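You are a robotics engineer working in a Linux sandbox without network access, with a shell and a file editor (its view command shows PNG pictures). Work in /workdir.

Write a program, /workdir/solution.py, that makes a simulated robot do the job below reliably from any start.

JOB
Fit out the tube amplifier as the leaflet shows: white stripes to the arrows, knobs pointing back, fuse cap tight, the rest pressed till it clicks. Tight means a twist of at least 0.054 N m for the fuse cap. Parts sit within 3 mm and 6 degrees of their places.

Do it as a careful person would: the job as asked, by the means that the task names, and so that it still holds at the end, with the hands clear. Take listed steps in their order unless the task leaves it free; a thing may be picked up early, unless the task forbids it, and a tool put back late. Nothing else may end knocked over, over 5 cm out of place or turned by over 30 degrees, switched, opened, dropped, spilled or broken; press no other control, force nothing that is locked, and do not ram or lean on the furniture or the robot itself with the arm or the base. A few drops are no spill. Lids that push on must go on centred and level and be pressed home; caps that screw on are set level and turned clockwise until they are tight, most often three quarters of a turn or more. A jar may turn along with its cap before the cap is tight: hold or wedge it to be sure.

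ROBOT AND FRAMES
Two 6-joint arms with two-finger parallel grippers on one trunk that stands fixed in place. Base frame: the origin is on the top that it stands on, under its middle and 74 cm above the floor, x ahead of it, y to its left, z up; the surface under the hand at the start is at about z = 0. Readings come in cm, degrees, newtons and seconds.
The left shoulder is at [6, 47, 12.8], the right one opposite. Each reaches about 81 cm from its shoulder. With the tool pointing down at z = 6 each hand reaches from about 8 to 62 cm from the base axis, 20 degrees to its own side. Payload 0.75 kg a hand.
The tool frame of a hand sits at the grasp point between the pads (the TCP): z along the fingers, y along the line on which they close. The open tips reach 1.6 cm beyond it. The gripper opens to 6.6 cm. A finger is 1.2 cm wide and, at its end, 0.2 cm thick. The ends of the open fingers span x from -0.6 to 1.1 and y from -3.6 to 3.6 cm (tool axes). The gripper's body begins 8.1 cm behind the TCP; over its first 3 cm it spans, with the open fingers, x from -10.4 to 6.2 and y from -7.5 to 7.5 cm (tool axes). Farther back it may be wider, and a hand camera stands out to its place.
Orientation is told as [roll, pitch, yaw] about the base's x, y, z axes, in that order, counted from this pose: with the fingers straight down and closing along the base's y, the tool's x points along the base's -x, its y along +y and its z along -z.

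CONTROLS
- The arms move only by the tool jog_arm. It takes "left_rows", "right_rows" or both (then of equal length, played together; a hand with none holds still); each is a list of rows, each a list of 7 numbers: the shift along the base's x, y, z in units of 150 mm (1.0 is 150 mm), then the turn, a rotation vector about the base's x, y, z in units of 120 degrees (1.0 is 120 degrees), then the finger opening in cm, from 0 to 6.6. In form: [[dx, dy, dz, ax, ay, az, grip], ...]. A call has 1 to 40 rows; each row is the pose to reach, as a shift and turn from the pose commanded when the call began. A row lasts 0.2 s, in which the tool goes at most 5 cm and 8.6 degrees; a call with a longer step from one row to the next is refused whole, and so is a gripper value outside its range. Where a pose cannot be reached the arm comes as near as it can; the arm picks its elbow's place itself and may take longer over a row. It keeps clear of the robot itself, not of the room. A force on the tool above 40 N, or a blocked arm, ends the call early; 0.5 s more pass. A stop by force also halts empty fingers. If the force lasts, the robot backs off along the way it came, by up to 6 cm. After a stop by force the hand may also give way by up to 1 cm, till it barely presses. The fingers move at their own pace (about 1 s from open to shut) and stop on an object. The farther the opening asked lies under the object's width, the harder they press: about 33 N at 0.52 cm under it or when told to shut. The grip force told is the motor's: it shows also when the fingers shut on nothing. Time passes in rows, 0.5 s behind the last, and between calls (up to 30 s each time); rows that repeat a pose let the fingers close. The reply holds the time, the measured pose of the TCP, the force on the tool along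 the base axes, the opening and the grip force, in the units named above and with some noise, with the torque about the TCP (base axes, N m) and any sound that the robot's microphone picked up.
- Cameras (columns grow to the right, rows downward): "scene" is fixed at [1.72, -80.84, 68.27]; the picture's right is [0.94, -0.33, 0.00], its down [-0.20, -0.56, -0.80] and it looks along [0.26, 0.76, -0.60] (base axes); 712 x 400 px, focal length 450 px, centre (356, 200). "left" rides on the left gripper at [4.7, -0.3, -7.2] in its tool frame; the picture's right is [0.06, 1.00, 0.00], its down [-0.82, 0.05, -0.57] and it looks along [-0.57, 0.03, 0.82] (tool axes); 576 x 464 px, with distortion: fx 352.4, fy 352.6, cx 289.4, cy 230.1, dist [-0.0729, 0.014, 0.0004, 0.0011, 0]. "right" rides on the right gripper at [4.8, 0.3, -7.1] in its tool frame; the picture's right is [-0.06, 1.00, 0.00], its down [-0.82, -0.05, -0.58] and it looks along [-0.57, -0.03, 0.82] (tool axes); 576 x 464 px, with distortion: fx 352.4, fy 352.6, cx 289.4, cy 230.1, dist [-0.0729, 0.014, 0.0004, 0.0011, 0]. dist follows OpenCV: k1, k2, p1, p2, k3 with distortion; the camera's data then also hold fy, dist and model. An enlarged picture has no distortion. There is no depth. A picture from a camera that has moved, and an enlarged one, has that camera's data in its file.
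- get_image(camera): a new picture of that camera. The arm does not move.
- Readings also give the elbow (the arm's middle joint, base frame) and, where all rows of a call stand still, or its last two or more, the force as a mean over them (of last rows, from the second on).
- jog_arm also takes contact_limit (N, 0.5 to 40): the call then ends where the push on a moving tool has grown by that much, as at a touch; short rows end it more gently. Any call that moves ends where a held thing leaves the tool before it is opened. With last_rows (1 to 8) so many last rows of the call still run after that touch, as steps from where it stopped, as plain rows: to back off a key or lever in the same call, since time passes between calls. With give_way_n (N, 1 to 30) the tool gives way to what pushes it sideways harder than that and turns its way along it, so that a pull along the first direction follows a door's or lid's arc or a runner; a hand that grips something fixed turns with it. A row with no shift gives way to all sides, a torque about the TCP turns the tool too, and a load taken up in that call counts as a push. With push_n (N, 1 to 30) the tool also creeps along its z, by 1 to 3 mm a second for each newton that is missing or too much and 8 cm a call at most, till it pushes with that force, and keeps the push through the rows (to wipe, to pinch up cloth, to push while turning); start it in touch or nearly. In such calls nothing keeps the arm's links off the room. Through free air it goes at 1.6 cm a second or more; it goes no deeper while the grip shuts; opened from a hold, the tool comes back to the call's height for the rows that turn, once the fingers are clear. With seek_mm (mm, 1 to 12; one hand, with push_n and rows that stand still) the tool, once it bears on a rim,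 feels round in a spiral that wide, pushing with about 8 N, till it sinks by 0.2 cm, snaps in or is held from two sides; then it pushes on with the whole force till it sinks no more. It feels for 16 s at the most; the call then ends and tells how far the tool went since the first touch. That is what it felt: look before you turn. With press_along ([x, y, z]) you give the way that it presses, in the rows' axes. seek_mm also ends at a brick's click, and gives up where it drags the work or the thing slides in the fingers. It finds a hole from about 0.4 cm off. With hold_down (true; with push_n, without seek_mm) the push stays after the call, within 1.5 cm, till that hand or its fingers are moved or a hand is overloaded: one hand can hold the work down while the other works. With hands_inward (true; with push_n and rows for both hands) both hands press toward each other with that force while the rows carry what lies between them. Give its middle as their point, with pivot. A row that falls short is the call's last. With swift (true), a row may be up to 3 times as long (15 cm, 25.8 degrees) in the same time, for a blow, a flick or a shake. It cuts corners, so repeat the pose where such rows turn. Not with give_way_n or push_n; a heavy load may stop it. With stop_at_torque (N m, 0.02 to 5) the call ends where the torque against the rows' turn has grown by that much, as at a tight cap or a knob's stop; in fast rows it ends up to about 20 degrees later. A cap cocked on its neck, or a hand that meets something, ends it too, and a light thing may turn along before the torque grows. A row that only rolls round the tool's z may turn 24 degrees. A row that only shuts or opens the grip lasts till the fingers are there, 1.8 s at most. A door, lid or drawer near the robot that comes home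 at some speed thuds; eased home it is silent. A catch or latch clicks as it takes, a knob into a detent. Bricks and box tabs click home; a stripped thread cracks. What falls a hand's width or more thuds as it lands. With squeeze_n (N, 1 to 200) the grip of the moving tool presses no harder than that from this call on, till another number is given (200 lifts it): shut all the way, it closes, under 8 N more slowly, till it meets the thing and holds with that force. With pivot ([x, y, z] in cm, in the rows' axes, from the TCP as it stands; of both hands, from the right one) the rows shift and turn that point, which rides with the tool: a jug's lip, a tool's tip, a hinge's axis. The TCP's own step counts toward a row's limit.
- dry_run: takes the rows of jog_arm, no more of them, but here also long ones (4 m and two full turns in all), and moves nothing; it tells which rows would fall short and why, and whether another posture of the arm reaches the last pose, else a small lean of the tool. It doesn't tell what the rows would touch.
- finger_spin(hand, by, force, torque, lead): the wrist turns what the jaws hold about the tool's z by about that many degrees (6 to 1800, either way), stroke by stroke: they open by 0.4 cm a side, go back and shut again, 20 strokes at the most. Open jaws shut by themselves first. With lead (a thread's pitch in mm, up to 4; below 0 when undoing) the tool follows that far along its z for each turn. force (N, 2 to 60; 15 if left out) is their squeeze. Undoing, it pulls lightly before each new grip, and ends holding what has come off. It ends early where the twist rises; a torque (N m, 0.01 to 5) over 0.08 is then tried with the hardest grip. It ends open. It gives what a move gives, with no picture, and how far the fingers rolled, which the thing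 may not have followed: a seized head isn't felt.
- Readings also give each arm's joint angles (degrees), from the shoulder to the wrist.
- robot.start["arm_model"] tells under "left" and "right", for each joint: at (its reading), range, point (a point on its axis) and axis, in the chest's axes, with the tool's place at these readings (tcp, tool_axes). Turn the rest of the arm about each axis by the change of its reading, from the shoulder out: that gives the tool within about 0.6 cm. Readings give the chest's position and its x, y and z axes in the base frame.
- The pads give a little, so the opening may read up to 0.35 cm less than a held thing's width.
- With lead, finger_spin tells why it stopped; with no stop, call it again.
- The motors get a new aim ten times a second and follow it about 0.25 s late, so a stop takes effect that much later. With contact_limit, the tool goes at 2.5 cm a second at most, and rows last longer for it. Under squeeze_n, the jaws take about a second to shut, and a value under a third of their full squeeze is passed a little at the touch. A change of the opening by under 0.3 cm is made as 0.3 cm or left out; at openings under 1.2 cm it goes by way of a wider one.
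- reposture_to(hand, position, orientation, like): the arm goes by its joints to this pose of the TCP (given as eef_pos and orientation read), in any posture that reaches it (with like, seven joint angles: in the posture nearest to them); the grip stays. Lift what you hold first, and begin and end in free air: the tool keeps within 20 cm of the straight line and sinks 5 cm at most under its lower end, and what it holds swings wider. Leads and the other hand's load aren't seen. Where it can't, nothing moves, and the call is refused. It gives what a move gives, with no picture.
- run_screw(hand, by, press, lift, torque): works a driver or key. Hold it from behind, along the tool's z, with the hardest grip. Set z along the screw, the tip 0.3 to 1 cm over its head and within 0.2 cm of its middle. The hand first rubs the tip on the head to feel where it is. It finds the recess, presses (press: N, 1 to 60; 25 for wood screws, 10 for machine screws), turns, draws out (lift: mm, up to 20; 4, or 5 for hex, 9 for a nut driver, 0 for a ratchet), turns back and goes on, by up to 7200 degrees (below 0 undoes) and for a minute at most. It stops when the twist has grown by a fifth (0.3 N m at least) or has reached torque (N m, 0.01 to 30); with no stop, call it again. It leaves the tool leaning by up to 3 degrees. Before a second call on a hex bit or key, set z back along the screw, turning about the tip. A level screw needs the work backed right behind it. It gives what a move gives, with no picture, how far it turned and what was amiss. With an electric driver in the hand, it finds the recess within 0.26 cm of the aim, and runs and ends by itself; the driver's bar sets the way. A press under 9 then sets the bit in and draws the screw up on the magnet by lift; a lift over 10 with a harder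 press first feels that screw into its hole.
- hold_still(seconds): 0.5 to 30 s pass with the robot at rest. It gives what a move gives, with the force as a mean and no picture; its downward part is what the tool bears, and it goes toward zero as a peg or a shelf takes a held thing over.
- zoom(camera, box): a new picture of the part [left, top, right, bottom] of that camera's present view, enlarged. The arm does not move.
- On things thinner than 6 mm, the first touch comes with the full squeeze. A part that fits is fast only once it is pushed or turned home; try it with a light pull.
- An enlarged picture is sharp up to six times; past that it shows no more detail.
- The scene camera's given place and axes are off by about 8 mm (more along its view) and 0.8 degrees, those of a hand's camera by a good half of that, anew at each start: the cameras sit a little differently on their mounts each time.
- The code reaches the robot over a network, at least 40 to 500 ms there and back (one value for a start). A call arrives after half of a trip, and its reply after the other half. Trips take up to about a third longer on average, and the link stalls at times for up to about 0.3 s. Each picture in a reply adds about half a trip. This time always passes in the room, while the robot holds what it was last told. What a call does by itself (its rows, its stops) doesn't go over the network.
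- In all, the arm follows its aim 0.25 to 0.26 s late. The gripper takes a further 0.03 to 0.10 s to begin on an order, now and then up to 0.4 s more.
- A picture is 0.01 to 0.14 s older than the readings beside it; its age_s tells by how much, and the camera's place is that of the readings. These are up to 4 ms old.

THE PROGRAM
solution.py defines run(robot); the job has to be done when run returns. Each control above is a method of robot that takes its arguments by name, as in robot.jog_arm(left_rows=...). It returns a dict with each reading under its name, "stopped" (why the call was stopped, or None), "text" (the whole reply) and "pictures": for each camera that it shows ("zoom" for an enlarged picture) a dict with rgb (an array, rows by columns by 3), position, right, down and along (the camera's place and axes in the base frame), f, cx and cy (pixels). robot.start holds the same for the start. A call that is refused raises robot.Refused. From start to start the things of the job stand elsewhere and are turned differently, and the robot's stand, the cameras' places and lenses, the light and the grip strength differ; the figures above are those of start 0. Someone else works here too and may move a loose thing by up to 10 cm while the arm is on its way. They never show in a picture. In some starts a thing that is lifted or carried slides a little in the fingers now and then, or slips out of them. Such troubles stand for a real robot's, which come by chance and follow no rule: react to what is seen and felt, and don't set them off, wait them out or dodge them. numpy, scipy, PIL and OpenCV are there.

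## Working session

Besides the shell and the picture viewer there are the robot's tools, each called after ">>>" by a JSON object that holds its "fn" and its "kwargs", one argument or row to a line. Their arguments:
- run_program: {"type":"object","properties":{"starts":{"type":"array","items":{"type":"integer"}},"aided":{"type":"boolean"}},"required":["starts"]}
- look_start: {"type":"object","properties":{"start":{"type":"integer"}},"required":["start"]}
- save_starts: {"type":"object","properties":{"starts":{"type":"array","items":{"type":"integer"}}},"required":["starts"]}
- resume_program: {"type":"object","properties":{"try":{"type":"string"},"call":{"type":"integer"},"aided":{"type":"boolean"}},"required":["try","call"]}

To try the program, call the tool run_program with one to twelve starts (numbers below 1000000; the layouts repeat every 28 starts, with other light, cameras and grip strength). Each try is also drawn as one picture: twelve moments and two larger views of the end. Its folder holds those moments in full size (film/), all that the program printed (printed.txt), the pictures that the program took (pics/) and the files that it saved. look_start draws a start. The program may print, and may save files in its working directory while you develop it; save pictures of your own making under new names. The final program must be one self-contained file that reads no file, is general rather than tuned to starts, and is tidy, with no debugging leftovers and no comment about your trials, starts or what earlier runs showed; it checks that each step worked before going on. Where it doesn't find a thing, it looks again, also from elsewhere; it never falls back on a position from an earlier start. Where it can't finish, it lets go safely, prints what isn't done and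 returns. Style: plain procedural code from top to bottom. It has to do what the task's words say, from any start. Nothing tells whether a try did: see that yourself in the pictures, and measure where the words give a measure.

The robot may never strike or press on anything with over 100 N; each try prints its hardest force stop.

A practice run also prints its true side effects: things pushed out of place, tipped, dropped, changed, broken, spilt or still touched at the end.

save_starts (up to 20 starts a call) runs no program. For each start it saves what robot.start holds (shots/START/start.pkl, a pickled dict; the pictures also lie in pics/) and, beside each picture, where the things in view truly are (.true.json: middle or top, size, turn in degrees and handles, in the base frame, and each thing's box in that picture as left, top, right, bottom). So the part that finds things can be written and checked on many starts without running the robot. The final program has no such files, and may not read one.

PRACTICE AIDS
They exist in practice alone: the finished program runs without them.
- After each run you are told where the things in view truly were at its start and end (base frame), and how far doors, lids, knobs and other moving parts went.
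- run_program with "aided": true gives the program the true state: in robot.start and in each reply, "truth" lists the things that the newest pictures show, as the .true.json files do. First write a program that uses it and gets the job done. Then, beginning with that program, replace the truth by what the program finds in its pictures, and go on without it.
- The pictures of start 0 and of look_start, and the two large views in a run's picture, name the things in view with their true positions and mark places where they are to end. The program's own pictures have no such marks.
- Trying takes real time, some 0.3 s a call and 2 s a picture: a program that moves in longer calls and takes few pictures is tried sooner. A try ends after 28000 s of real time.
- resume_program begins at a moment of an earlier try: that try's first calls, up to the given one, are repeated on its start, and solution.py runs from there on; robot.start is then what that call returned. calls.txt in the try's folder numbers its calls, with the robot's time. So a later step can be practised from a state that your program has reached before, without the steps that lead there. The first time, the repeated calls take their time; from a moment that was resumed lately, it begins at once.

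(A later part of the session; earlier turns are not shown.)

```bash
cd /workdir; wc -l src/*; cat src/01_geometry.py src/02_space.py src/03_motion.py
```

```text
   177 src/01_geometry.py
   131 src/02_space.py
   199 src/03_motion.py
   109 src/04_pictures.py
   218 src/05_chassis.py
   117 src/06_parts.py
   181 src/07_finding.py
   179 src/08_fitting.py
   125 src/09_setup.py
   180 src/10_looking.py
   154 src/11_planning.py
   192 src/12_handling.py
   192 src/13_seating.py
   145 src/14_job.py
  2299 total
"""Fit out the tube amplifier with two arms and their hand cameras.

The arms are first calibrated on the lettering of the chassis and the table is surveyed. Each part is
then found, picked up, passed to the other hand where reach or grasp ask for it, measured in the
fingers, pressed or screwed home and checked. Lengths are in cm, angles in radians, poses 4x4 matrices.
"""
import itertools

import cv2
import numpy as np
from scipy.sparse.csgraph import dijkstra
from scipy.spatial.transform import Rotation

DEG = np.pi / 180
X, Y, Z = 0, 1, 2
HANDS = ('left', 'right')
OTHER = {'left': 'right', 'right': 'left'}
RANDOM = np.random.default_rng(1)
cv2.setNumThreads(1)

world = {}  # all that is known about the robot and the table; filled in by begin()


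class Setback(Exception):
    """A step did not work out; the message tells what was seen or felt."""


# ---------------------------------------------------------------- poses

def turn(axis, angle):
    """Rotation about a coordinate axis; an array of angles gives an array of poses."""
    angle = np.asarray(angle, float)
    pose = np.zeros(angle.shape + (4, 4)) + np.eye(4)
    i, j = (axis + 1) % 3, (axis + 2) % 3
    pose[..., i, i] = pose[..., j, j] = np.cos(angle)
    pose[..., j, i] = np.sin(angle)
    pose[..., i, j] = -np.sin(angle)
    return pose


def shift(x, y, z):
    offset = np.stack(np.broadcast_arrays(x, y, z), -1)
    pose = np.zeros(offset.shape[:-1] + (4, 4)) + np.eye(4)
    pose[..., :3, 3] = offset
    return pose


def frame(rotation, origin):
    pose = np.zeros(np.shape(rotation)[:-2] + (4, 4)) + np.eye(4)
    pose[..., :3, :3] = rotation
    pose[..., :3, 3] = origin
    return pose


def inverse(pose):
    back = np.swapaxes(pose[..., :3, :3], -1, -2)
    return frame(back, -(back @ pose[..., :3, 3:])[..., 0])


def nudge(step):
    """Pose from six numbers: a rotation vector and a shift."""
    step = np.asarray(step, float)
    return frame(Rotation.from_rotvec(step[..., :3]).as_matrix(), step[..., 3:])


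def rotation_vector(pose):
    return Rotation.from_matrix(pose[..., :3, :3]).as_rotvec()


def difference(a, b):
    """Rotation vector and shift, in base axes, that lead from pose a to pose b."""
    return np.concatenate([rotation_vector(b @ inverse(a)), b[..., :3, 3] - a[..., :3, 3]], -1)


def apply(pose, points):
    """Points (n, 3) carried by one pose or by each of an array of poses."""
    points = np.asarray(points, float)
    if points.ndim == 1:
        return pose[..., :3, :3] @ points + pose[..., :3, 3]
    return points @ np.swapaxes(pose[..., :3, :3], -1, -2) + pose[..., None, :3, 3]


def length(vectors):
    return np.sqrt(np.square(vectors).sum(-1))


def unit(vectors):
    return vectors / np.maximum(length(vectors), 1e-9)[..., None]


def wrap(angle):
    return (angle + np.pi) % (2 * np.pi) - np.pi


def heading(vector):
    return np.arctan2(vector[..., Y], vector[..., X])


def angle_between(a, b):
    return np.arccos(np.clip((unit(a) * unit(b)).sum(-1), -1, 1))


def grid(*values):
    """All combinations of the values, as one flat array for each."""
    return [a.ravel() for a in np.meshgrid(*values, indexing='ij')]


def solve(residuals, size, rounds=6, outlier=2.0, start=None):
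    """Robust Gauss-Newton fit of parameters with a unit normal prior; gives them and their covariance."""
    values = np.zeros(size) if start is None else start
    for _ in range(rounds):
        now = residuals(values)
        slope = np.array([residuals(values + 1e-3 * e) - now for e in np.eye(size)]).T / 1e-3
        weight = 1 / (1 + (now / outlier) ** 2)
        normal = slope.T @ (slope * weight[:, None]) + np.eye(size)
        values = values - np.linalg.solve(normal, slope.T @ (weight * now) + values)
    return values, np.linalg.inv(normal)


# ---------------------------------------------------------------- kinematics

UPPER_ARM, ELBOW_STEP, FOREARM, HAND_LENGTH = 30.0, 5.955, 30.0, 19.97
SHOULDER = {'left': np.array([6, 47, 12.8]), 'right': np.array([6, -47, 12.8])}
JOINT_SIGN = {'left': np.array([-1, 1, 1, -1, 1, -1]), 'right': np.ones(6)}
JOINT_LOW = np.array([-150, -98, 21, -168, 12, -168]) * DEG
JOINT_HIGH = np.array([150, 66, 170, 168, 107, 168]) * DEG
JOINT_PLAY = np.array([0.2, 0.17, 0.17, 0.15, 0.1, 0.26]) * DEG  # the friction band of unloaded joints
JOINT_STIFFNESS = np.array([75, 230, 190, 40, 75, 22])  # N m per radian
FINGERS_DOWN = turn(Y, np.pi)


def links(hand, q):
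    """Poses of upper arm, forearm and tool as the motors would tell them."""
    upper = shift(*SHOULDER[hand]) @ turn(Z, q[..., 0]) @ turn(Y, q[..., 1])
    fore = upper @ shift(ELBOW_STEP, 0, UPPER_ARM) @ turn(Y, q[..., 2])
    wrist = fore @ shift(0, 0, FOREARM) @ turn(Z, q[..., 3]) @ turn(Y, q[..., 4]) @ turn(Z, q[..., 5])
    return upper, fore, wrist @ shift(0, 0, HAND_LENGTH)


def true_links(hand, q):
    arm = world[hand]
    upper, fore, tool = (arm['base'] @ link for link in links(hand, q + arm['offset']))
    return upper, fore, tool @ arm['fingers']


def tool_pose(hand, q=None):
    """Where the tool truly is at these joint readings, or now."""
    return true_links(hand, world[hand]['q'] if q is None else q)[2]


def joints_for(hand, pose):
    """Joint readings that bring the tool truly to the pose, and whether they are within reach."""
    pose = inverse(world[hand]['base']) @ pose @ inverse(world[hand]['fingers'])
    wrist = pose[..., :3, 3] - HAND_LENGTH * pose[..., :3, 2] - SHOULDER[hand]
    upper, lean = np.hypot(UPPER_ARM, ELBOW_STEP), np.arctan2(ELBOW_STEP, UPPER_ARM)
    cosine = (length(wrist) ** 2 - upper ** 2 - FOREARM ** 2) / (2 * upper * FOREARM)
    bend = np.arccos(np.clip(cosine, -1, 1))
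    waist = heading(wrist)
    shoulder = (np.arctan2(length(wrist[..., :2]), wrist[..., Z]) - lean
                - np.arctan2(FOREARM * np.sin(bend), upper + FOREARM * np.cos(bend)))
    rest = turn(Y, -shoulder - bend - lean) @ turn(Z, -waist) @ pose
    q = np.stack([waist, shoulder, bend + lean, heading(rest[..., :3, 2]), np.arccos(np.clip(rest[..., 2, 2], -1, 1)),
                  np.arctan2(rest[..., 2, 1], -rest[..., 2, 0])], -1) - world[hand]['offset']
    return q, joint_margin(q) > 0


def joint_margin(q):
    return np.minimum(q - JOINT_LOW, JOINT_HIGH - q).min(-1)


def refine_joints(hand, q, told, precision):
    """Sharpen coarse joint readings with the finer tool pose that is told beside them."""
    def residuals(step):
        return difference(links(hand, q + step * 0.3 * DEG)[2], told) / np.repeat(precision, 3)
    return q + solve(residuals, 6, rounds=2, outlier=1e6)[0] * 0.3 * DEG


# ---------------------------------------------------------------- room to move

OPEN = 6.6
FINGER_TIP = 1.6
BODY_BALLS = np.array([(0, y, -9.5, 1.9) for y in range(-6, 7, 2)] + [
    (5, 0, -8.4, 1.3), (3, 0, -9.2, 1.3), (-8.8, -0.8, -11.3, 2.9), (-8.8, 0.8, -11.3, 2.9), (-5, 0, -12.5, 2),
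    (0, 0, -12.5, 3.3), (0, 0, -16.5, 3)], float)
UPPER_BALLS = np.array([(0, 0, z, 4) for z in (5, 11, 17, 23, 29)], float)
FORE_BALLS = np.array([(0, 0, z, radius) for z, radius in ((30, 4.2), (26, 4), (22, 3.7), (17, 3.7), (12, 4), (6, 5), (0, 5.5))])
ARM_BALL_COUNT = len(FORE_BALLS) + len(UPPER_BALLS)
TABLE_LEFT, TABLE_BACK = 59, 72  # walls may stand right behind these edges


def finger_balls(opening, dense=False):
    """Both fingers as balls (x, y, z, radius) in the tool frame."""
    height = np.array([0.15, 0.55, 1.1, 1.8, 2.7, 3.9, 5.3, 6.8, 8.4])
    radius = np.array([0.15, 0.22, 0.32, 0.45, 0.6, 0.78, 0.95, 0.95, 0.9])
    if dense:
        height, radius = (np.interp(np.arange(0, 8.1, 0.25), np.arange(9), values) for values in (height, radius))
    across = np.minimum(0.65 + 0.3 * height, 2.75) - radius
    rails = np.linspace(-1, 1, 5 if dense else 3)
    return np.vstack([np.c_[0.1 + rail * across, side * (opening / 2 + 0.08 * height + radius), FINGER_TIP - height, radius]
                      [:4 if rail == 0 and not dense else None] for side in (-1, 1) for rail in rails])


def gripper_balls(opening):
    return np.vstack([finger_balls(opening), BODY_BALLS])


def carry(pose, balls):
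    """Balls carried by one pose or by each of an array of poses."""
    centres = apply(pose, balls[:, :3])
    return np.concatenate([centres, np.broadcast_to(balls[:, 3:], centres.shape[:-1] + (1,))], -1)


def arm_balls(hand, q=None, opening=None, load=None):
    """An arm as balls in the base frame: its load, its gripper, its forearm and its upper arm."""
    upper, fore, tool = true_links(hand, world[hand]['q'] if q is None else q)
    front = gripper_balls(world[hand]['width'] if opening is None else opening)
    front = front if load is None else np.vstack([load, front])
    return np.concatenate([carry(tool, front), carry(fore, FORE_BALLS), carry(upper, UPPER_BALLS)], -2)


def box(pose, half):
    return {'pose': pose, 'into': inverse(pose), 'half': np.array(half, float), 'round': False}


def cylinder(pose, radius, low, high):
    return dict(box(pose @ shift(0, 0, (low + high) / 2), (radius, radius, (high - low) / 2)), round=True)


def distance_to(solid, points):
    """Signed distance of points from a box or cylinder."""
    local = np.abs(points @ solid['into'][:3, :3].T + solid['into'][:3, 3])
    if solid['round']:
        local[..., X] = np.hypot(local[..., X], local[..., Y])
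        local[..., Y] = -1e3
    local -= solid['half']
    x, y, z = local[..., X], local[..., Y], local[..., Z]
    outside = np.sqrt(np.maximum(x, 0) ** 2 + np.maximum(y, 0) ** 2 + np.maximum(z, 0) ** 2)
    return outside + np.minimum(np.maximum(np.maximum(x, y), z), 0)


def gap_to_solids(balls, solids, enough=4.0):
    """Least distance of each set of balls from the solids; more than `enough` is not told apart."""
    gap = np.full(balls.shape[:-1], enough)
    centres, radius = balls[..., :3].reshape(-1, 3), balls[..., 3].ravel()
    lowest = centres[:, Z] - radius - enough
    for solid in solids:
        extent = np.abs(solid['pose'][:3, :3]) @ solid['half']
        near = np.flatnonzero(lowest < solid['pose'][Z, 3] + extent[Z])
        for axis in (X, Y):
            near = near[np.abs(centres[near, axis] - solid['pose'][axis, 3]) < extent[axis] + radius[near] + enough]
        gap.flat[near] = np.minimum(gap.flat[near], distance_to(solid, centres[near]) - radius[near])
    return gap.min(-1)


def gap_at(points, solids):
    return gap_to_solids(np.concatenate([points, 0 * points[..., :1]], -1)[..., None, :], solids)


def gap_between(a, b):
    """Least distance between sets of balls; leading dimensions broadcast."""
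    a, b = a.astype(np.float32), b.astype(np.float32)
    square = (np.square(a[..., :3]).sum(-1)[..., None] + np.square(b[..., :3]).sum(-1)[..., None, :]
              - 2 * a[..., :3] @ np.swapaxes(b[..., :3], -1, -2))
    return (np.sqrt(np.maximum(square, 0)) - a[..., 3, None] - b[..., None, :, 3]).min((-1, -2))


def robot_stand():
    """The arms' pedestals and the post between them."""
    solids = [cylinder(np.eye(4), 5.2, 0, 5.5), cylinder(np.eye(4), 4.2, 0, 13), cylinder(shift(-12, 0, 0), 9, 54, 76),
              cylinder(shift(0.5, 0, 11) @ turn(Y, -21 * DEG), 3.5, 0, 55)]
    for x, y, _ in SHOULDER.values():
        solids += [cylinder(shift(x, y, 0), 11, 0, 1), cylinder(shift(x, y, 0), 6.5, 0, 17)]
    return solids


def surroundings(without=()):
    """Everything on the table as boxes and cylinders, leaving out the given parts."""
    solids = robot_stand() + world['fixtures']
    for part in world['parts']:
        if part['holder'] is None and not any(part is other for other in without):
            solids += part_solids(part['kind'], part['pose'])
    return solids


def load_of(hand):
    """The held part as balls in the tool frame, if there is one."""
    for part in world['parts']:
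        if part['holder'] == hand:
            return carry(part['in_tool'], part_balls(part['kind']))
    return None


def clearance(hand, q, solids, opening=None, load=None, other=True):
    """Least distance of an arm from the solids, the table, itself and the other arm, for each row of q."""
    opening = world[hand]['width'] if opening is None else opening
    gaps, barred = [], cylinder(shift(*SHOULDER[hand][:2], 0), 11.9, -5, 10.3)  # the robot keeps its hand out of this
    for some in np.array_split(q.reshape(-1, 6), q.size // 1200 + 1):
        balls = arm_balls(hand, some, opening, load)
        front, _, behind = np.split(balls, [-2 - ARM_BALL_COUNT, 2 - ARM_BALL_COUNT], axis=1)  # the wrist lies between
        walls = np.minimum(np.minimum(TABLE_BACK - balls[..., X], TABLE_LEFT - balls[..., Y]), balls[..., Z]) - balls[..., 3]
        found = [walls.min(-1), gap_to_solids(balls[:, :-len(UPPER_BALLS)], solids), gap_between(front, behind) - 1,
                 gap_to_solids(carry(links(hand, some)[2], gripper_balls(opening)), [barred])]
        if other:
            found.append(gap_between(balls, arm_balls(OTHER[hand], load=load_of(OTHER[hand]))))
        gaps.append(np.min(found, 0))
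    return np.concatenate(gaps).reshape(q.shape[:-1])


# ---------------------------------------------------------------- motion

REST = np.array([0, -40, 110, 0, 100, 0]) * DEG
REST_ROWS = 4  # rows that the joints need to creep to their aim


def take_readings(reply):
    """Note where the arms are."""
    for hand in HANDS:
        arm = world[hand]
        q = np.array(reply[hand + '_joint angles'])[[0, 1, 3, 4, 5, 6]] * DEG * JOINT_SIGN[hand]
        told = frame(Rotation.from_euler('xyz', reply[hand + '_orientation'], degrees=True).as_matrix()
                     @ FINGERS_DOWN[:3, :3], reply[hand + '_eef_pos'])
        arm['q'] = refine_joints(hand, q, told, (0.05 * DEG, 0.01))
        arm['width'] = reply[hand + '_width']
        arm['force'] = np.array(reply[hand + '_force'])
    heard = reply.get('heard', '')
    if 'snap' in heard or 'pop' in heard:  # a part that has snapped in pops when it comes out again
        world['clicked'] = heard.rfind('snap') > heard.rfind('pop')
    for part in world['parts']:
        if part['holder'] is not None and world[part['holder']]['width'] < 0.5 * part['width']:
            forget(part)
            raise Setback(f"the {part['kind']} slipped out of the fingers")
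    return reply


def forget(part):
    world['parts'] = [other for other in world['parts'] if other is not part]


def sag_at(q):
    """How far the soft joints give under the arm's weight."""
    fore = q[..., 1] + q[..., 2]
    hand_reach = np.sin(fore) * np.cos(q[..., 4]) + np.cos(fore) * np.sin(q[..., 4]) * np.cos(q[..., 3])
    elbow = 0.55 * np.sin(fore) + 0.11 * hand_reach
    sag = np.zeros(q.shape)
    sag[..., 1], sag[..., 2] = elbow + np.sin(q[..., 1] + 0.2), 1.15 * elbow
    return sag * DEG


def within_play(q, lead):
    """As much of a lead as the joints' friction, which grows with their load, can hold back."""
    play = JOINT_PLAY + 0.42 * np.abs(sag_at(q))
    return np.clip(lead, -play, play)


def command_for(hand, q, lead):
    """The pose to command so that the joints come to rest at q."""
    return links(hand, q + lead - sag_at(q))[2]


def jog(hand, path, strain=None, **options):
    """Command a list of joint positions, each joint leading by its play in the way that it goes.

    `strain` is how far beyond that the joints are commanded in order to push on something.
    """
    arm = world[hand]
    leads = [arm['lead']]
    for q, step in zip(path, np.diff([arm['q']] + list(path), axis=0)):
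        leads.append(within_play(q, leads[-1] + 8 * step))
    ramp = np.minimum(np.arange(1, len(path) + 1) / max(len(path) - 2, 1), 1)[:, None]
    beyond = leads[1:] + arm['strain'] + ramp * ((0 if strain is None else strain) - arm['strain'])
    steps = difference(command_for(hand, arm['q'], arm['lead'] + arm['strain']), command_for(hand, np.array(path), beyond))
    rows = np.c_[steps[:, 3:] / 15, steps[:, :3] / (120 * DEG), np.full(len(steps), arm['grip'])]
    arm.update(lead=np.zeros(6), strain=np.zeros(6))
    reply = take_readings(world['robot'].jog_arm(**{hand + '_rows': rows.tolist()}, **options))
    reply['cut_short'] = bool(reply['stopped']) or 'out of reach' in reply['text']
    if not reply['cut_short']:
        arm['lead'] = within_play(arm['q'], path[-1] + leads[-1] - arm['q'])
        arm['strain'] = (path[-1] + beyond[-1] - arm['q'] - arm['lead']) * (strain is not None)
    return reply


def strain_for(hand, point, force):
    """How far the soft joints have to be commanded beyond where they are to bear on a point with a force."""
    q, riding = world[hand]['q'], apply(inverse(tool_pose(hand)), point)
    levers = (apply(tool_pose(hand, q + 1e-4 * np.eye(6)), riding) - point) / 1e-4
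    return levers @ force / 100 / JOINT_STIFFNESS


def in_steps(hand, start, goal, stride):
    """Joint positions on the straight way from start (left out) to goal, at most a stride of the tool apart."""
    fine = start + (goal - start) * np.linspace(0, 1, 21)[:, None]
    tools = links(hand, fine)[2]
    steps = difference(tools[:-1], tools[1:])
    count = int(20 * max(length(steps[:, 3:]).max() / stride, length(steps[:, :3]).max() / (6.5 * DEG))) + 1
    return start + (goal - start) * np.linspace(0, 1, count + 1)[1:, None]


def follow(hand, corners, stride=3.5):
    """Go through the joint positions in straight lines; a stop on the way is a setback."""
    for corner in corners:
        for _ in range(8):
            path = in_steps(hand, world[hand]['q'], corner, stride)
            reply = jog(hand, list(path[:24]) + [path[:24][-1]] * REST_ROWS)
            if reply['stopped']:
                raise Setback(f"the {hand} arm was stopped: {reply['stopped']}")
            if len(path) <= 24 or reply['cut_short']:
                break
        off = difference(tool_pose(hand), tool_pose(hand, corner))
        if length(off[:3]) > 8 * DEG or length(off[3:]) > 3.5:
            raise Setback(f'the {hand} arm fell short of its aim')


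def way_is_clear(hand, start, goal, solids, margin):
    path, load = in_steps(hand, start, goal, 1.2), load_of(hand)
    return all(clearance(hand, some, solids, load=load).min() > margin for some in (path[len(path) // 12::6], path))


def find_way(hand, start, goal, margin=1.5):
    """Corners of a free way between two joint positions, through a roadmap whose edges are tried when needed."""
    solids, load, ends = surroundings(), load_of(hand), np.array([start, goal])
    margins = np.minimum(margin, 0.8 * clearance(hand, ends, solids, load=load) - 0.02)
    if way_is_clear(hand, start, goal, solids, margin):
        return [goal]
    tools = tool_pose(hand, ends)[:, None]
    steps = np.array([2, 5, 10, 16])
    escapes = np.concatenate([shift(0, 0, steps) @ tools, tools @ shift(0, 0, -steps)], 1).reshape(-1, 4, 4)
    escapes, ok = joints_for(hand, escapes)
    share, spread = RANDOM.uniform(0, 1, (300, 1)).round(1), RANDOM.uniform(5, 40, (300, 1)) * DEG
    scatter = start + share * (goal - start) + spread * RANDOM.normal([0, -0.4, -0.2, 0, 0, 0], 0.7, (300, 6))
    nodes = np.vstack([escapes[ok], np.clip(scatter, JOINT_LOW, JOINT_HIGH)])
    nodes = np.vstack([ends, nodes[clearance(hand, nodes, solids, load=load) > margin + 0.2]])
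    margins = np.r_[margins, np.full(len(nodes) - 2, margin)]
    cost = length((nodes[:, None] - nodes) * [2, 2, 1.5, 0.7, 0.7, 0.5]) ** 1.4 + 0.15
    tried = np.zeros(cost.shape, bool)
    for _ in range(150):
        before, route = dijkstra(cost, indices=1, return_predecessors=True)[1], [0]
        while route[-1] > -1 and route[-1] != 1:
            route.append(before[route[-1]])
        if route[-1] != 1:
            break
        for a, b in zip(route, route[1:]):
            if not tried[a, b] and not way_is_clear(hand, nodes[a], nodes[b], solids, min(margins[a], margins[b])):
                cost[a, b] = cost[b, a] = np.inf
                break
            tried[a, b] = True
        else:
            return shortened(hand, list(nodes[route]), solids, margin)
    return None


def shortened(hand, corners, solids, margin):
    """The corners after the first, without those that can be cut."""
    kept = corners[:1]
    for corner, after in zip(corners[1:], corners[2:]):
        if not way_is_clear(hand, kept[-1], after, solids, margin):
            kept.append(corner)
    return kept[1:] + corners[-1:]


def travel(hand, goal):
    """Go to a joint position round whatever is in the way; the other arm makes room if it has to."""
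    way = find_way(hand, world[hand]['q'], goal)
    if way is None and np.abs(world[OTHER[hand]]['q'] - REST).max() > 5 * DEG and goal is not REST:
        travel(OTHER[hand], REST)
        way = find_way(hand, world[hand]['q'], goal)
    if way is None:
        raise Setback(f'there is no free way for the {hand} arm')
    follow(hand, way)


def line_to(hand, goal, stride):
    """Joint positions that lead the tool in a straight line from where it is to a pose."""
    start = tool_pose(hand)
    step = difference(start, goal)
    count = int(max(length(step[3:]) / stride, length(step[:3]) / (5 * DEG))) + 1
    share = np.linspace(0, 1, count + 1)[1:, None]
    poses = frame(nudge(step * share)[:, :3, :3] @ start[:3, :3], start[:3, 3] + step[3:] * share)
    path = joints_for(hand, poses)[0]
    if np.abs(np.diff(np.vstack([world[hand]['q'], path]), axis=0)).max() > 35 * DEG or joint_margin(path[-1]) < -5 * DEG:
        raise Setback(f'the {hand} arm cannot go straight there')
    return list(path)


def glide(hand, goal, stride=1.5, **options):
    """Move the tool in a straight line."""
    path = line_to(hand, goal, stride)
    return jog(hand, path + path[-1:] * REST_ROWS, **options)


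def settle(hand, goal, point=(0, 0, 0)):
    """Correct the tool's pose till a point that rides with it is near enough, asking less with each try."""
    for enough in (0.07, 0.08, 0.11, 0.16, 0.24, 0.33, 0.45):
        now = tool_pose(hand)
        if max(length(apply(goal, point) - apply(now, point)), 5 * length(difference(now, goal)[:3])) < enough:
            return
        if length(world[hand]['force']) > 20 or glide(hand, goal)['stopped']:
            break
    raise Setback(f'the {hand} hand is held up on its way')


def set_fingers(hand, opening, **options):
    """Open or shut the fingers and wait for them; gives the width that they reach."""
    world[hand]['grip'] = float(np.clip(opening, 0, OPEN))
    jog(hand, [world[hand]['q']] * 3, **options)
    return world[hand]['width']
```

```bash
cd /workdir; cat src/04_pictures.py src/09_setup.py src/10_looking.py
```

```text
# ---------------------------------------------------------------- pictures

def told_camera_pose(picture):
    axes = np.array([picture['right'], picture['down'], picture['along']]).T
    return frame(Rotation.from_matrix(axes).as_matrix(), picture['position'])


def camera_pose(hand, q):
    return tool_pose(hand, q) @ world[hand]['mount']


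def project(picture, points, pose=None):
    """Pixels at which points in the base frame appear."""
    pose = picture['pose'] if pose is None else pose
    local = (np.asarray(points) - pose[:3, 3]) @ pose[:3, :3]
    depth = np.maximum(local[..., Z], 0.01)
    x, y = local[..., X] / depth, local[..., Y] / depth
    if 'dist' in picture:
        k1, k2, p1, p2, _ = picture['dist']
        square = np.minimum(x * x + y * y, 3)
        radial = 1 + k1 * square + k2 * square ** 2
        x, y = (x * radial + 2 * p1 * x * y + p2 * (square + 2 * x * x),
                y * radial + 2 * p2 * x * y + p1 * (square + 2 * y * y))
    return np.stack([picture['cx'] + picture['f'] * x, picture['cy'] + picture.get('fy', picture['f']) * y], -1)


def inside(picture, pixels, border=1):
    height, width = picture['rgb'].shape[:2]
    return ((pixels[..., 0] >= border) & (pixels[..., 0] < width - 1 - border)
            & (pixels[..., 1] >= border) & (pixels[..., 1] < height - 1 - border))


def sample(image, pixels):
    """Image values at an array of pixel positions."""
    flat = np.clip(pixels, -9, 9999).reshape(-1, 2).astype(np.float32)
    padded = np.resize(flat, (len(flat) // 1024 + 1, 1024, 2))
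    values = cv2.remap(image, padded, None, cv2.INTER_LINEAR, borderMode=cv2.BORDER_REPLICATE)
    return values.reshape((-1,) + image.shape[2:])[:len(flat)].reshape(pixels.shape[:-1] + image.shape[2:])


def take_picture(hand, around=None, radius=None):
    """A picture from a hand's camera, enlarged about a ball of the given centre and radius if there is one."""
    arm = world[hand]
    if around is None:
        picture = world['robot'].get_image(camera=hand)['pictures'][hand]
    else:
        pose = camera_pose(hand, arm['q'])
        size = np.array(arm['lens']['rgb'].shape[1::-1])
        half = np.clip(arm['lens']['f'] * radius / length(around - pose[:3, 3]) / size[1], 1 / 12, 1 / 2) * size
        middle = np.clip(project(arm['lens'], around, pose), half, size - half)
        corners = np.r_[middle - half, middle + half].round().astype(int).tolist()
        picture = world['robot'].zoom(camera=hand, box=corners)['pictures']['zoom']
    picture = dict(picture, hand=hand, read=arm['q'])
    arm['q'] = place_picture(picture)
    return dict(picture, stance={h: (world[h]['q'], world[h]['width']) for h in HANDS})


def place_picture(picture):
    """Give a picture the joint positions that its camera's told pose stands for, and its true pose."""
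    hand = picture['hand']
    told = shift(*-world[hand]['told_shift']) @ told_camera_pose(picture) @ inverse(world[hand]['told_mount'])
    picture['q'] = refine_joints(hand, picture['read'], told, (0.01 * DEG, 0.01))
    picture['pose'] = camera_pose(hand, picture['q'])
    return picture['q']


def cameras_looking(target, distance, slant, azimuth, roll):
    """Camera poses that have the target a little above the picture's middle, clear of the fingers."""
    return (shift(*target) @ turn(Z, azimuth) @ turn(Y, slant) @ shift(0, 0, distance) @ turn(Y, np.pi)
            @ turn(Z, roll) @ turn(X, -8 * DEG))


def viewpoints(hand, cameras, margin=2.0, other=True):
    """Those of the camera poses that the hand can take: their indices and joint positions."""
    q, ok = joints_for(hand, cameras @ inverse(world[hand]['mount']))
    index = np.flatnonzero(ok)
    index = index[clearance(hand, q[index], surroundings(), OPEN, load_of(hand), other) > margin]
    return index, q[index]


def outline_mask(picture, balls, grow=0.0):
    """Pixels covered by the convex hull of some balls; those beside or behind the camera are left out."""
    pose = picture['pose']
    mask = np.zeros(picture['rgb'].shape[:2], np.uint8)
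    angles = np.arange(0, 360, 30) * DEG
    sight = unit(balls[:, :3] - pose[:3, 3])
    across = unit(np.cross(sight, pose[:3, Y]))
    rims = balls[:, None, :3] + (balls[:, 3] + grow)[:, None, None] * (
        np.cos(angles)[:, None] * across[:, None] + np.sin(angles)[:, None] * np.cross(sight, across)[:, None])
    rims = rims[unit(rims - pose[:3, 3]) @ pose[:3, Z] > 0.3]
    if len(rims) > 2:
        cv2.fillConvexPoly(mask, cv2.convexHull(project(picture, rims).round().astype(np.int32)), 1)
    return mask > 0


def robot_mask(picture, grow=0.15):
    """Pixels in which the robot's fingers and arms hide the scene."""
    if 'robot' not in picture:
        picture['robot'] = np.zeros(picture['rgb'].shape[:2], bool)
        for hand, (q, width) in picture['stance'].items():
            fingers = np.split(carry(tool_pose(hand, q), finger_balls(width)), 2)
            for finger in fingers:
                picture['robot'] |= outline_mask(picture, finger, grow)
            others = arm_balls(hand, q, width)[2 * len(fingers[0]):]
            for ball in others[len(BODY_BALLS) if hand == picture['hand'] else 0:]:
                picture['robot'] |= outline_mask(picture, ball[None], 1.0)
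    return picture['robot']


# ---------------------------------------------------------------- getting ready

OVERVIEW = np.array([(24, 42), (46, 36), (46, 10), (26, 20), (26, 2), (6, 4), (8, 22), (16, 32)])  # the left camera's aims


def begin(robot):
    """Start from the robot's own figures and from a table on which anything may stand."""
    world.clear()
    world.update(robot=robot, parts=[], calibrated=False, block=None, clicked=False, tried=[], misses=[])
    world.update(grasps={}, passes={}, marks=deck_marks(draw_deck()))
    world['fixtures'] = [box(shift(32, 0, 7), (26, 45, 7)), leaflet_solid(shift(40, 0, 0), 45)]
    for hand in HANDS:
        world[hand] = dict(base=np.eye(4), fingers=np.eye(4), offset=np.zeros(6), lead=np.zeros(6), strain=np.zeros(6),
                           told_shift=np.zeros(3), grip=OPEN, lens=robot.start['pictures'][hand])
    take_readings(robot.start)
    for hand in HANDS:
        arm = world[hand]
        arm['mount'] = arm['told_mount'] = inverse(tool_pose(hand)) @ told_camera_pose(arm['lens'])


def leaflet_solid(foot, half_width):
    """The leaning leaflet, from the pose of its lower edge (x pointing away from the robot)."""
    return box(foot @ turn(Y, LEAFLET_LEAN) @ shift(1, 0, 16), (1, half_width, 16.5))


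def look_down_on(hand, target, distance):
    """Bring a hand's camera over a place, as squarely as it can; tells whether it could."""
    slant, azimuth, roll, nearer = grid(np.arange(0, 41, 10) * DEG, np.arange(0, 360, 45) * DEG, np.arange(0, 360, 20) * DEG, (0, 7))
    index, q = viewpoints(hand, cameras_looking(target, distance - nearer, slant, azimuth, roll))
    if len(index) > 0:
        travel(hand, q[np.argmin(8 * slant[index] + 0.5 * nearer[index] + length(q - world[hand]['q']) + length(q - REST))])
    return len(index) > 0


def photograph_table(scatter):
    """Pictures of the whole table from above; `scatter` moves the viewpoints about, for another look."""
    pictures = []
    for hand in HANDS:
        rest(hand)
    for hand, side in zip(HANDS, (1, -1)):
        for x, y in OVERVIEW + RANDOM.uniform(-scatter, scatter, OVERVIEW.shape):
            if look_down_on(hand, (x, side * y, 0), 37):
                pictures.append(take_picture(hand))
        rest(hand)
    return pictures


def photograph_chassis(hand, count=8):
    """Pictures of the deck in postures that differ as much as they can."""
    slant, azimuth, roll, distance = RANDOM.uniform((0, 0, 0, 22), (52 * DEG, 2 * np.pi, 2 * np.pi, 36), (4000, 4)).T
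    target = apply(world['chassis'], (0, -3, DECK))
    cameras = cameras_looking(target, distance, slant, azimuth, roll)
    cameras = cameras[apply(inverse(world['chassis']), cameras[:, :3, 3])[:, Y] < 8]
    q = viewpoints(hand, cameras, margin=3)[1]
    q = q[(joint_margin(q) > 6 * DEG) & (q[:, 4] > 25 * DEG)]
    if len(q) < count:
        raise Setback(f'the {hand} camera cannot get round the chassis')
    weights, chosen = np.array([3, 2, 1.5, 1, 1.5, 0.7]), [q[0]]
    while len(chosen) < count:
        chosen.append(q[length((q[:, None] - chosen) * weights).min(1).argmax()])
    pictures = []
    while chosen:
        travel(hand, chosen.pop(length(np.array(chosen) - world[hand]['q']).argmin()))
        pictures.append(take_picture(hand))
    travel(hand, REST)
    return pictures


def sightings_in(pictures):
    found = [(picture, read_marks(picture, inverse(world['chassis']) @ picture['pose'])) for picture in pictures]
    return [(picture, marks[1], marks[2]) for picture, marks in found if marks is not None]


def find_fingertips(hand, pictures):
    """Move the hand's tool frame to where its camera shows the middle between the open fingers."""
    arm = world[hand]
    image = np.percentile([picture['rgb'].mean(2) for picture in pictures], 75, axis=0).astype(np.float32)

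    def edge(x, y, places, way):
        points = np.stack(np.broadcast_arrays(x, y, FINGER_TIP), -1)
        light = cv2.GaussianBlur(sample(image, project(arm['lens'], points, arm['mount'])).mean(1), (0, 0), 3).ravel()
        return places[(way * np.gradient(light)).argmax()]

    xs, ys, tips = np.arange(0.3, 1.4, 0.01), np.arange(2.8, 3.8, 0.01), []
    for side in (-1, 1):
        y = side * edge(np.linspace(0.25, 0.5, 6), side * ys[:, None], ys, -1)
        tips.append((edge(xs[:, None], y + side * np.linspace(0.1, 0.25, 6), xs, 1) - 0.7, y, 0))
    arm['fingers'] = shift(*np.mean(tips, 0))
    arm['mount'] = inverse(arm['fingers']) @ arm['mount']


def relate_camera(hand, pictures):
    """Split the told places of a hand's camera into a mount on the tool and a fixed shift in the base frame."""
    tools = links(hand, np.array([picture['read'] for picture in pictures]))[2]
    places = np.array([picture['position'] for picture in pictures]) - tools[:, :3, 3]
    system = np.vstack([np.c_[tool[:3, :3], np.eye(3)] for tool in tools] + [0.15 * np.eye(6)[3:]])
    values = np.linalg.lstsq(system, np.r_[places.ravel(), 0, 0, 0], rcond=None)[0]
    world[hand]['told_mount'][:3, 3], world[hand]['told_shift'] = values[:3], values[3:]


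def calibrate_on_chassis(overview):
    """Find the chassis and calibrate both arms on it; the overview pictures get their true poses."""
    world['chassis'] = find_chassis([p for p in overview if abs(p['pose'][Y, 3]) < 28 and p['pose'][X, 3] > 15])
    if world['chassis'] is None:
        raise Setback('the chassis is not to be seen')
    pictures = photograph_chassis('left') + photograph_chassis('right') + overview
    by_hand = {hand: [picture for picture in pictures if picture['hand'] == hand] for hand in HANDS}
    for hand in HANDS:
        relate_camera(hand, by_hand[hand])
    for calibrating in (True, True, False):
        for picture in pictures:
            place_picture(picture)
        if calibrating:
            sightings = sightings_in(pictures)
            misfit = calibrate(sightings)
    if misfit > 0.8 or min(sum(picture['hand'] == hand for picture, _, _ in sightings) for hand in HANDS) < 6:
        raise Setback('the pictures of the chassis do not fit together')
    world['calibrated'] = True
    for hand in HANDS:
        find_fingertips(hand, by_hand[hand])
        learn_wood(hand, overview)
        print(hand, world[hand]['told_mount'][:3, 3], world[hand]['told_shift'], world[hand]['fingers'][:3, 3])  # DEBUG
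    print(f'calibrated on {len(sightings)} pictures to {misfit:.2f} px')


# ---------------------------------------------------------------- looking for parts

TABLE_SPOTS = np.c_[(*grid(np.arange(-4, 66, 0.7), np.arange(-55, 55, 0.7), [0]),)]
SEARCH_ORDER = ('capacitor', 'rectifier', 'power', 'shield', 'preamp', 'jewel', 'knob', 'cap')  # the plainest first


def new_part(kind, pose):
    return {'kind': kind, 'pose': pose, 'holder': None, 'in_tool': None, 'job': None}


def fitted_solids():
    return [solid for part in world['parts'] if part['job'] for solid in part_solids(part['kind'], part['pose'])]


def standing_solids():
    """What hides the table: the robot's stand, the chassis with what is on it, and the leaflet."""
    leaflet = leaflet_solid(world['leaflet'] @ shift(-0.5, 0, 0), 23.5)
    return robot_stand() + chassis_solids(world['chassis']) + fitted_solids() + [leaflet]


def survey(pictures):
    """Find the leaflet, the block and all the parts that are still loose."""
    world.update(block=None, parts=[part for part in world['parts'] if part['job']])
    views = [weigh_colours(picture, robot_stand() + chassis_solids(world['chassis']) + fitted_solids()) for picture in pictures]
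    (leaflet, leaflet_fit), (block, block_fit) = find_leaflet(views), find_block(views)
    if min(leaflet_fit, block_fit) < 0.3:
        raise Setback('the leaflet or the block is not to be seen')
    world.update(leaflet=leaflet, block=block)
    world['fixtures'] = chassis_solids(world['chassis']) + [leaflet_solid(leaflet, 22), block_solid(block)]
    missing = [kind for kind, _, _ in JOBS]
    for part in world['parts']:
        missing.remove(part['kind'])
    views = [weigh_colours(picture, standing_solids()) for picture in pictures]
    for kind in sorted(set(missing) - {'fuse'}, key=SEARCH_ORDER.index):
        for _ in range(missing.count(kind)):
            found = [(pose, fit) for pose, fit in find_resting(kind, views, TABLE_SPOTS) if fit > 0.35]
            if found:
                pose = max(found, key=lambda one: one[1] + 0.1 * usual(kind, one[0]))[0]
                world['parts'].append(new_part(kind, pose))
                for view in views:
                    covered = outline_mask(view, carry(pose, part_balls(kind)), 0.3)
                    view['evidence'][covered], view['open'][covered] = 0, False
                    view['solids'] += part_solids(kind, pose)
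    if 'fuse' in missing:
        ends = block @ shift([-7.6, 7.6], 0, 0.4)
        world['parts'].append(new_part('fuse', ends[length(ends[:, :3, 3]).argmin()]))


def direction(slant, azimuth):
    return np.stack(np.broadcast_arrays(np.sin(slant) * np.cos(azimuth), np.sin(slant) * np.sin(azimuth), np.cos(slant)), -1)


def view_part(hand, part, wished, earlier=(), border=1.0):
    """An enlarged picture of a part from as near to one of the wished directions as can be, unlike the earlier ones."""
    kind, pose = part['kind'], pose_of(part)
    target, balls = apply(pose, middle_of(kind)), arm_balls(OTHER[hand])
    slant, azimuth, distance = grid(np.arange(0, 101, 10) * DEG, np.arange(0, 360, 15) * DEG, (19, 26, 36))
    ways = direction(slant, azimuth)
    heights = np.linspace(max(outline(kind)[0][0], 0), outline(kind)[0][-1], 6)
    points = apply(pose, np.outer(heights, (0, 0, 1)))
    sights = unit((target + ways * distance[:, None])[:, None] - points)
    along = ((balls[:, :3] - points[:, None]) * sights[:, :, None]).sum(-1)
    aside = np.square(balls[:, :3] - points[:, None]).sum(-1) - along ** 2
    blocked = ((aside < np.square(balls[:, 3] + 0.5)) & (along > 0.3) & (along < distance[:, None, None])).any(-1)
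    rays = points[:, None] + sights[:, :, None] * np.arange(1.5, 20)[:, None]
    blocked |= gap_at(rays, surroundings(without=[part])).min(-1) < 0.6
    cost = 2.5 * angle_between(ways[:, None], np.reshape(wished, (-1, 3))).min(1) + 4 * blocked.mean(1) + 0.03 * distance
    for picture in earlier:
        cost += 10 * np.maximum(np.abs(ways @ unit(picture['pose'][:3, 3] - target)) - 0.55, 0)
    eye, roll = grid(np.arange(len(ways)), np.arange(0, 360, 30) * DEG)
    q, ok = joints_for(hand, cameras_looking(target, distance[eye], slant[eye], azimuth[eye], roll) @ inverse(world[hand]['mount']))
    q = q[ok][np.argsort((cost[eye] + 0.15 * length(q - world[hand]['q']))[ok])]
    for some in np.array_split(q, len(q) // 150 + 1):
        for goal in some[clearance(hand, some, surroundings(), OPEN) > 2][:2]:
            way = find_way(hand, world[hand]['q'], goal)
            if way is not None:
                follow(hand, way)
                return take_picture(hand, target, size_of(kind) + border)
    raise Setback(f'the {hand} camera cannot get a view of the {kind}')


def rest(hand):
    """Take an empty hand out of the way, with its fingers open."""
    if np.abs(world[hand]['q'] - REST).max() > 5 * DEG:
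        travel(hand, REST)
    if world[hand]['grip'] < OPEN:
        set_fingers(hand, OPEN)


def ring_of_directions(slant, pose=np.eye(4)):
    return direction(slant, np.arange(0, 360, 10) * DEG) @ pose[:3, :3].T


def nearest_hand(part):
    """The hand on whose side a part is, once the other one is out of its way."""
    hand = 'left' if part['pose'][Y, 3] > 0 else 'right'
    rest(OTHER[hand])
    if world[hand]['grip'] < OPEN:
        rest(hand)
    return hand


def measure_resting(part):
    """Look closely at a part that rests somewhere: whether it is still there, just how it lies, where its mark is."""
    kind, solids, hand = part['kind'], surroundings(without=[part]), nearest_hand(part)
    lying = abs(part['pose'][Z, Z]) < 0.9
    pictures = [view_part(hand, part, ring_of_directions(0 if lying else 35 * DEG), border=2.5)]
    ends = np.array([part['pose'][:3, Z], -part['pose'][:3, Z]])
    wished = unit(ends + (0, 0, 1)) if kind == 'shield' and lying else ring_of_directions(45 * DEG)
    pictures.append(view_part(hand, part, wished, pictures, border=2.5))
    guesses = [(shift(x, y, 0) @ part['pose'], 1) for x, y in zip(*grid((-0.5, 0, 0.5), (-0.5, 0, 0.5)))]
    if kind != 'fuse':
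        neighbours = [s for other in world['parts'] if other is not part for s in part_solids(other['kind'], other['pose'])]
        views = [weigh_colours(picture, standing_solids() + neighbours) for picture in pictures]
        near = length(TABLE_SPOTS[:, :2] - apply(part['pose'], middle_of(kind))[:2]) < 2.2
        guesses = find_resting(kind, views, TABLE_SPOTS[near])
    fits = [(*fit_either_way(kind, guess, pictures, free_on_top(0.25), solids), colour) for guess, colour in guesses if colour > 0.3]
    pose, fit, _ = max(fits, key=lambda one: one[1] + 0.4 * one[2] + 0.08 * usual(kind, one[0]), default=(None, 0, 0))
    if fit < 0.45:
        raise Setback(f'the {kind} is no longer where it was seen')
    lying, ends = abs(pose[Z, Z]) < 0.9, np.array([pose[:3, Z], -pose[:3, Z]])
    for _ in range(2 if kind == 'shield' else 0):
        if abs(small_hole(pose, pictures)) < 0.03:
            pictures.append(view_part(hand, part, unit(ends + (0, 0, 0.7)), border=2.5))
    if kind == 'shield' and small_hole(pose, pictures) < 0:
        pose = turned_over(kind, pose)
    part['pose'] = pose
    print('  rest fit', round(fit, 2), truth_of(part))  # DEBUG
    for _ in range(3 if kind in MARKS else 0):
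        angle = find_mark(kind, pose, pictures, solids)
        if angle is not None:
            part['pose'] = pose @ turn(Z, angle)
            break
        pictures.append(view_part(hand, part, unit(np.outer((-1, 1), pose[:3, Y]) + (0, 0, 0.8)) if lying else ring_of_directions(55 * DEG), pictures))


def measure_held(part):
    """Have the free hand's camera look at a held part, and note how it sits in the fingers."""
    kind, holder = part['kind'], part['holder']
    hand, pose, solids = OTHER[holder], pose_of(part), surroundings()
    if world[hand]['grip'] < OPEN:
        set_fingers(hand, OPEN)
    slant = (45 if kind == 'knob' else 80) * DEG
    wished = direction(slant, np.array([-35, 35]) * DEG) @ pose[:3, :3].T if kind in MARKS else ring_of_directions(slant, pose)
    pictures = [view_part(hand, part, wished)]
    pictures.append(view_part(hand, part, ring_of_directions(slant, pose), pictures))
    pictures.append(take_picture(holder, apply(pose, middle_of(kind)), size_of(kind) + 1))
    rest(hand)
    tool = tool_pose(holder)
    for picture in pictures:
        picture['pose'] = tool @ inverse(tool_pose(holder, picture['stance'][holder][0])) @ picture['pose']
    for doubt in (0.25, 0.25, 0.6, 0.6):
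        pose, fit = fit_either_way(kind, pose_of(part), pictures, free_in_fingers(tool, doubt), solids)
        if fit > 0.6:
            break
    if fit < 0.4:
        raise Setback(f'the {kind} is not to be made out in the fingers')
    angle = find_mark(kind, pose, pictures, solids, 60 * DEG) if kind in MARKS else None
    part['mark_seen'] |= angle is not None
    before = pose_of(part)  # DEBUG
    part['in_tool'] = inverse(tool) @ pose @ turn(Z, angle or 0)
    print('  held', round(fit, 2), angle and round(angle / DEG, 1), dif(before, pose), truth_of(part))  # DEBUG


def measure_standing(part, seat):
    """Look at a part that has been left in its seat, and note how high and how upright it stands."""
    kind, solids, hand = part['kind'], surroundings(without=[part]), nearest_hand(part)
    wished, pictures = ring_of_directions((45 if kind == 'knob' else 65) * DEG), []
    for _ in range(4):
        pictures.append(view_part(hand, part, wished, pictures))
        pose, fit = fit_edges(kind, part['pose'], pictures[-2:], np.diag([2 * DEG, 2 * DEG, 0, 0.1, 0.1, 0.3]), solids)
        if fit > 0.4 and len(pictures) > 1:
            break
    else:
        forget(part)
        raise Setback(f'the {kind} is not to be seen in its seat')
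    part['pose'] = pose @ turn(Z, kind in MARKS and find_mark(kind, pose, pictures, solids) or 0)
    print('  stands', round(fit, 2), dif(seat, part['pose']), truth_of(part))  # DEBUG
```

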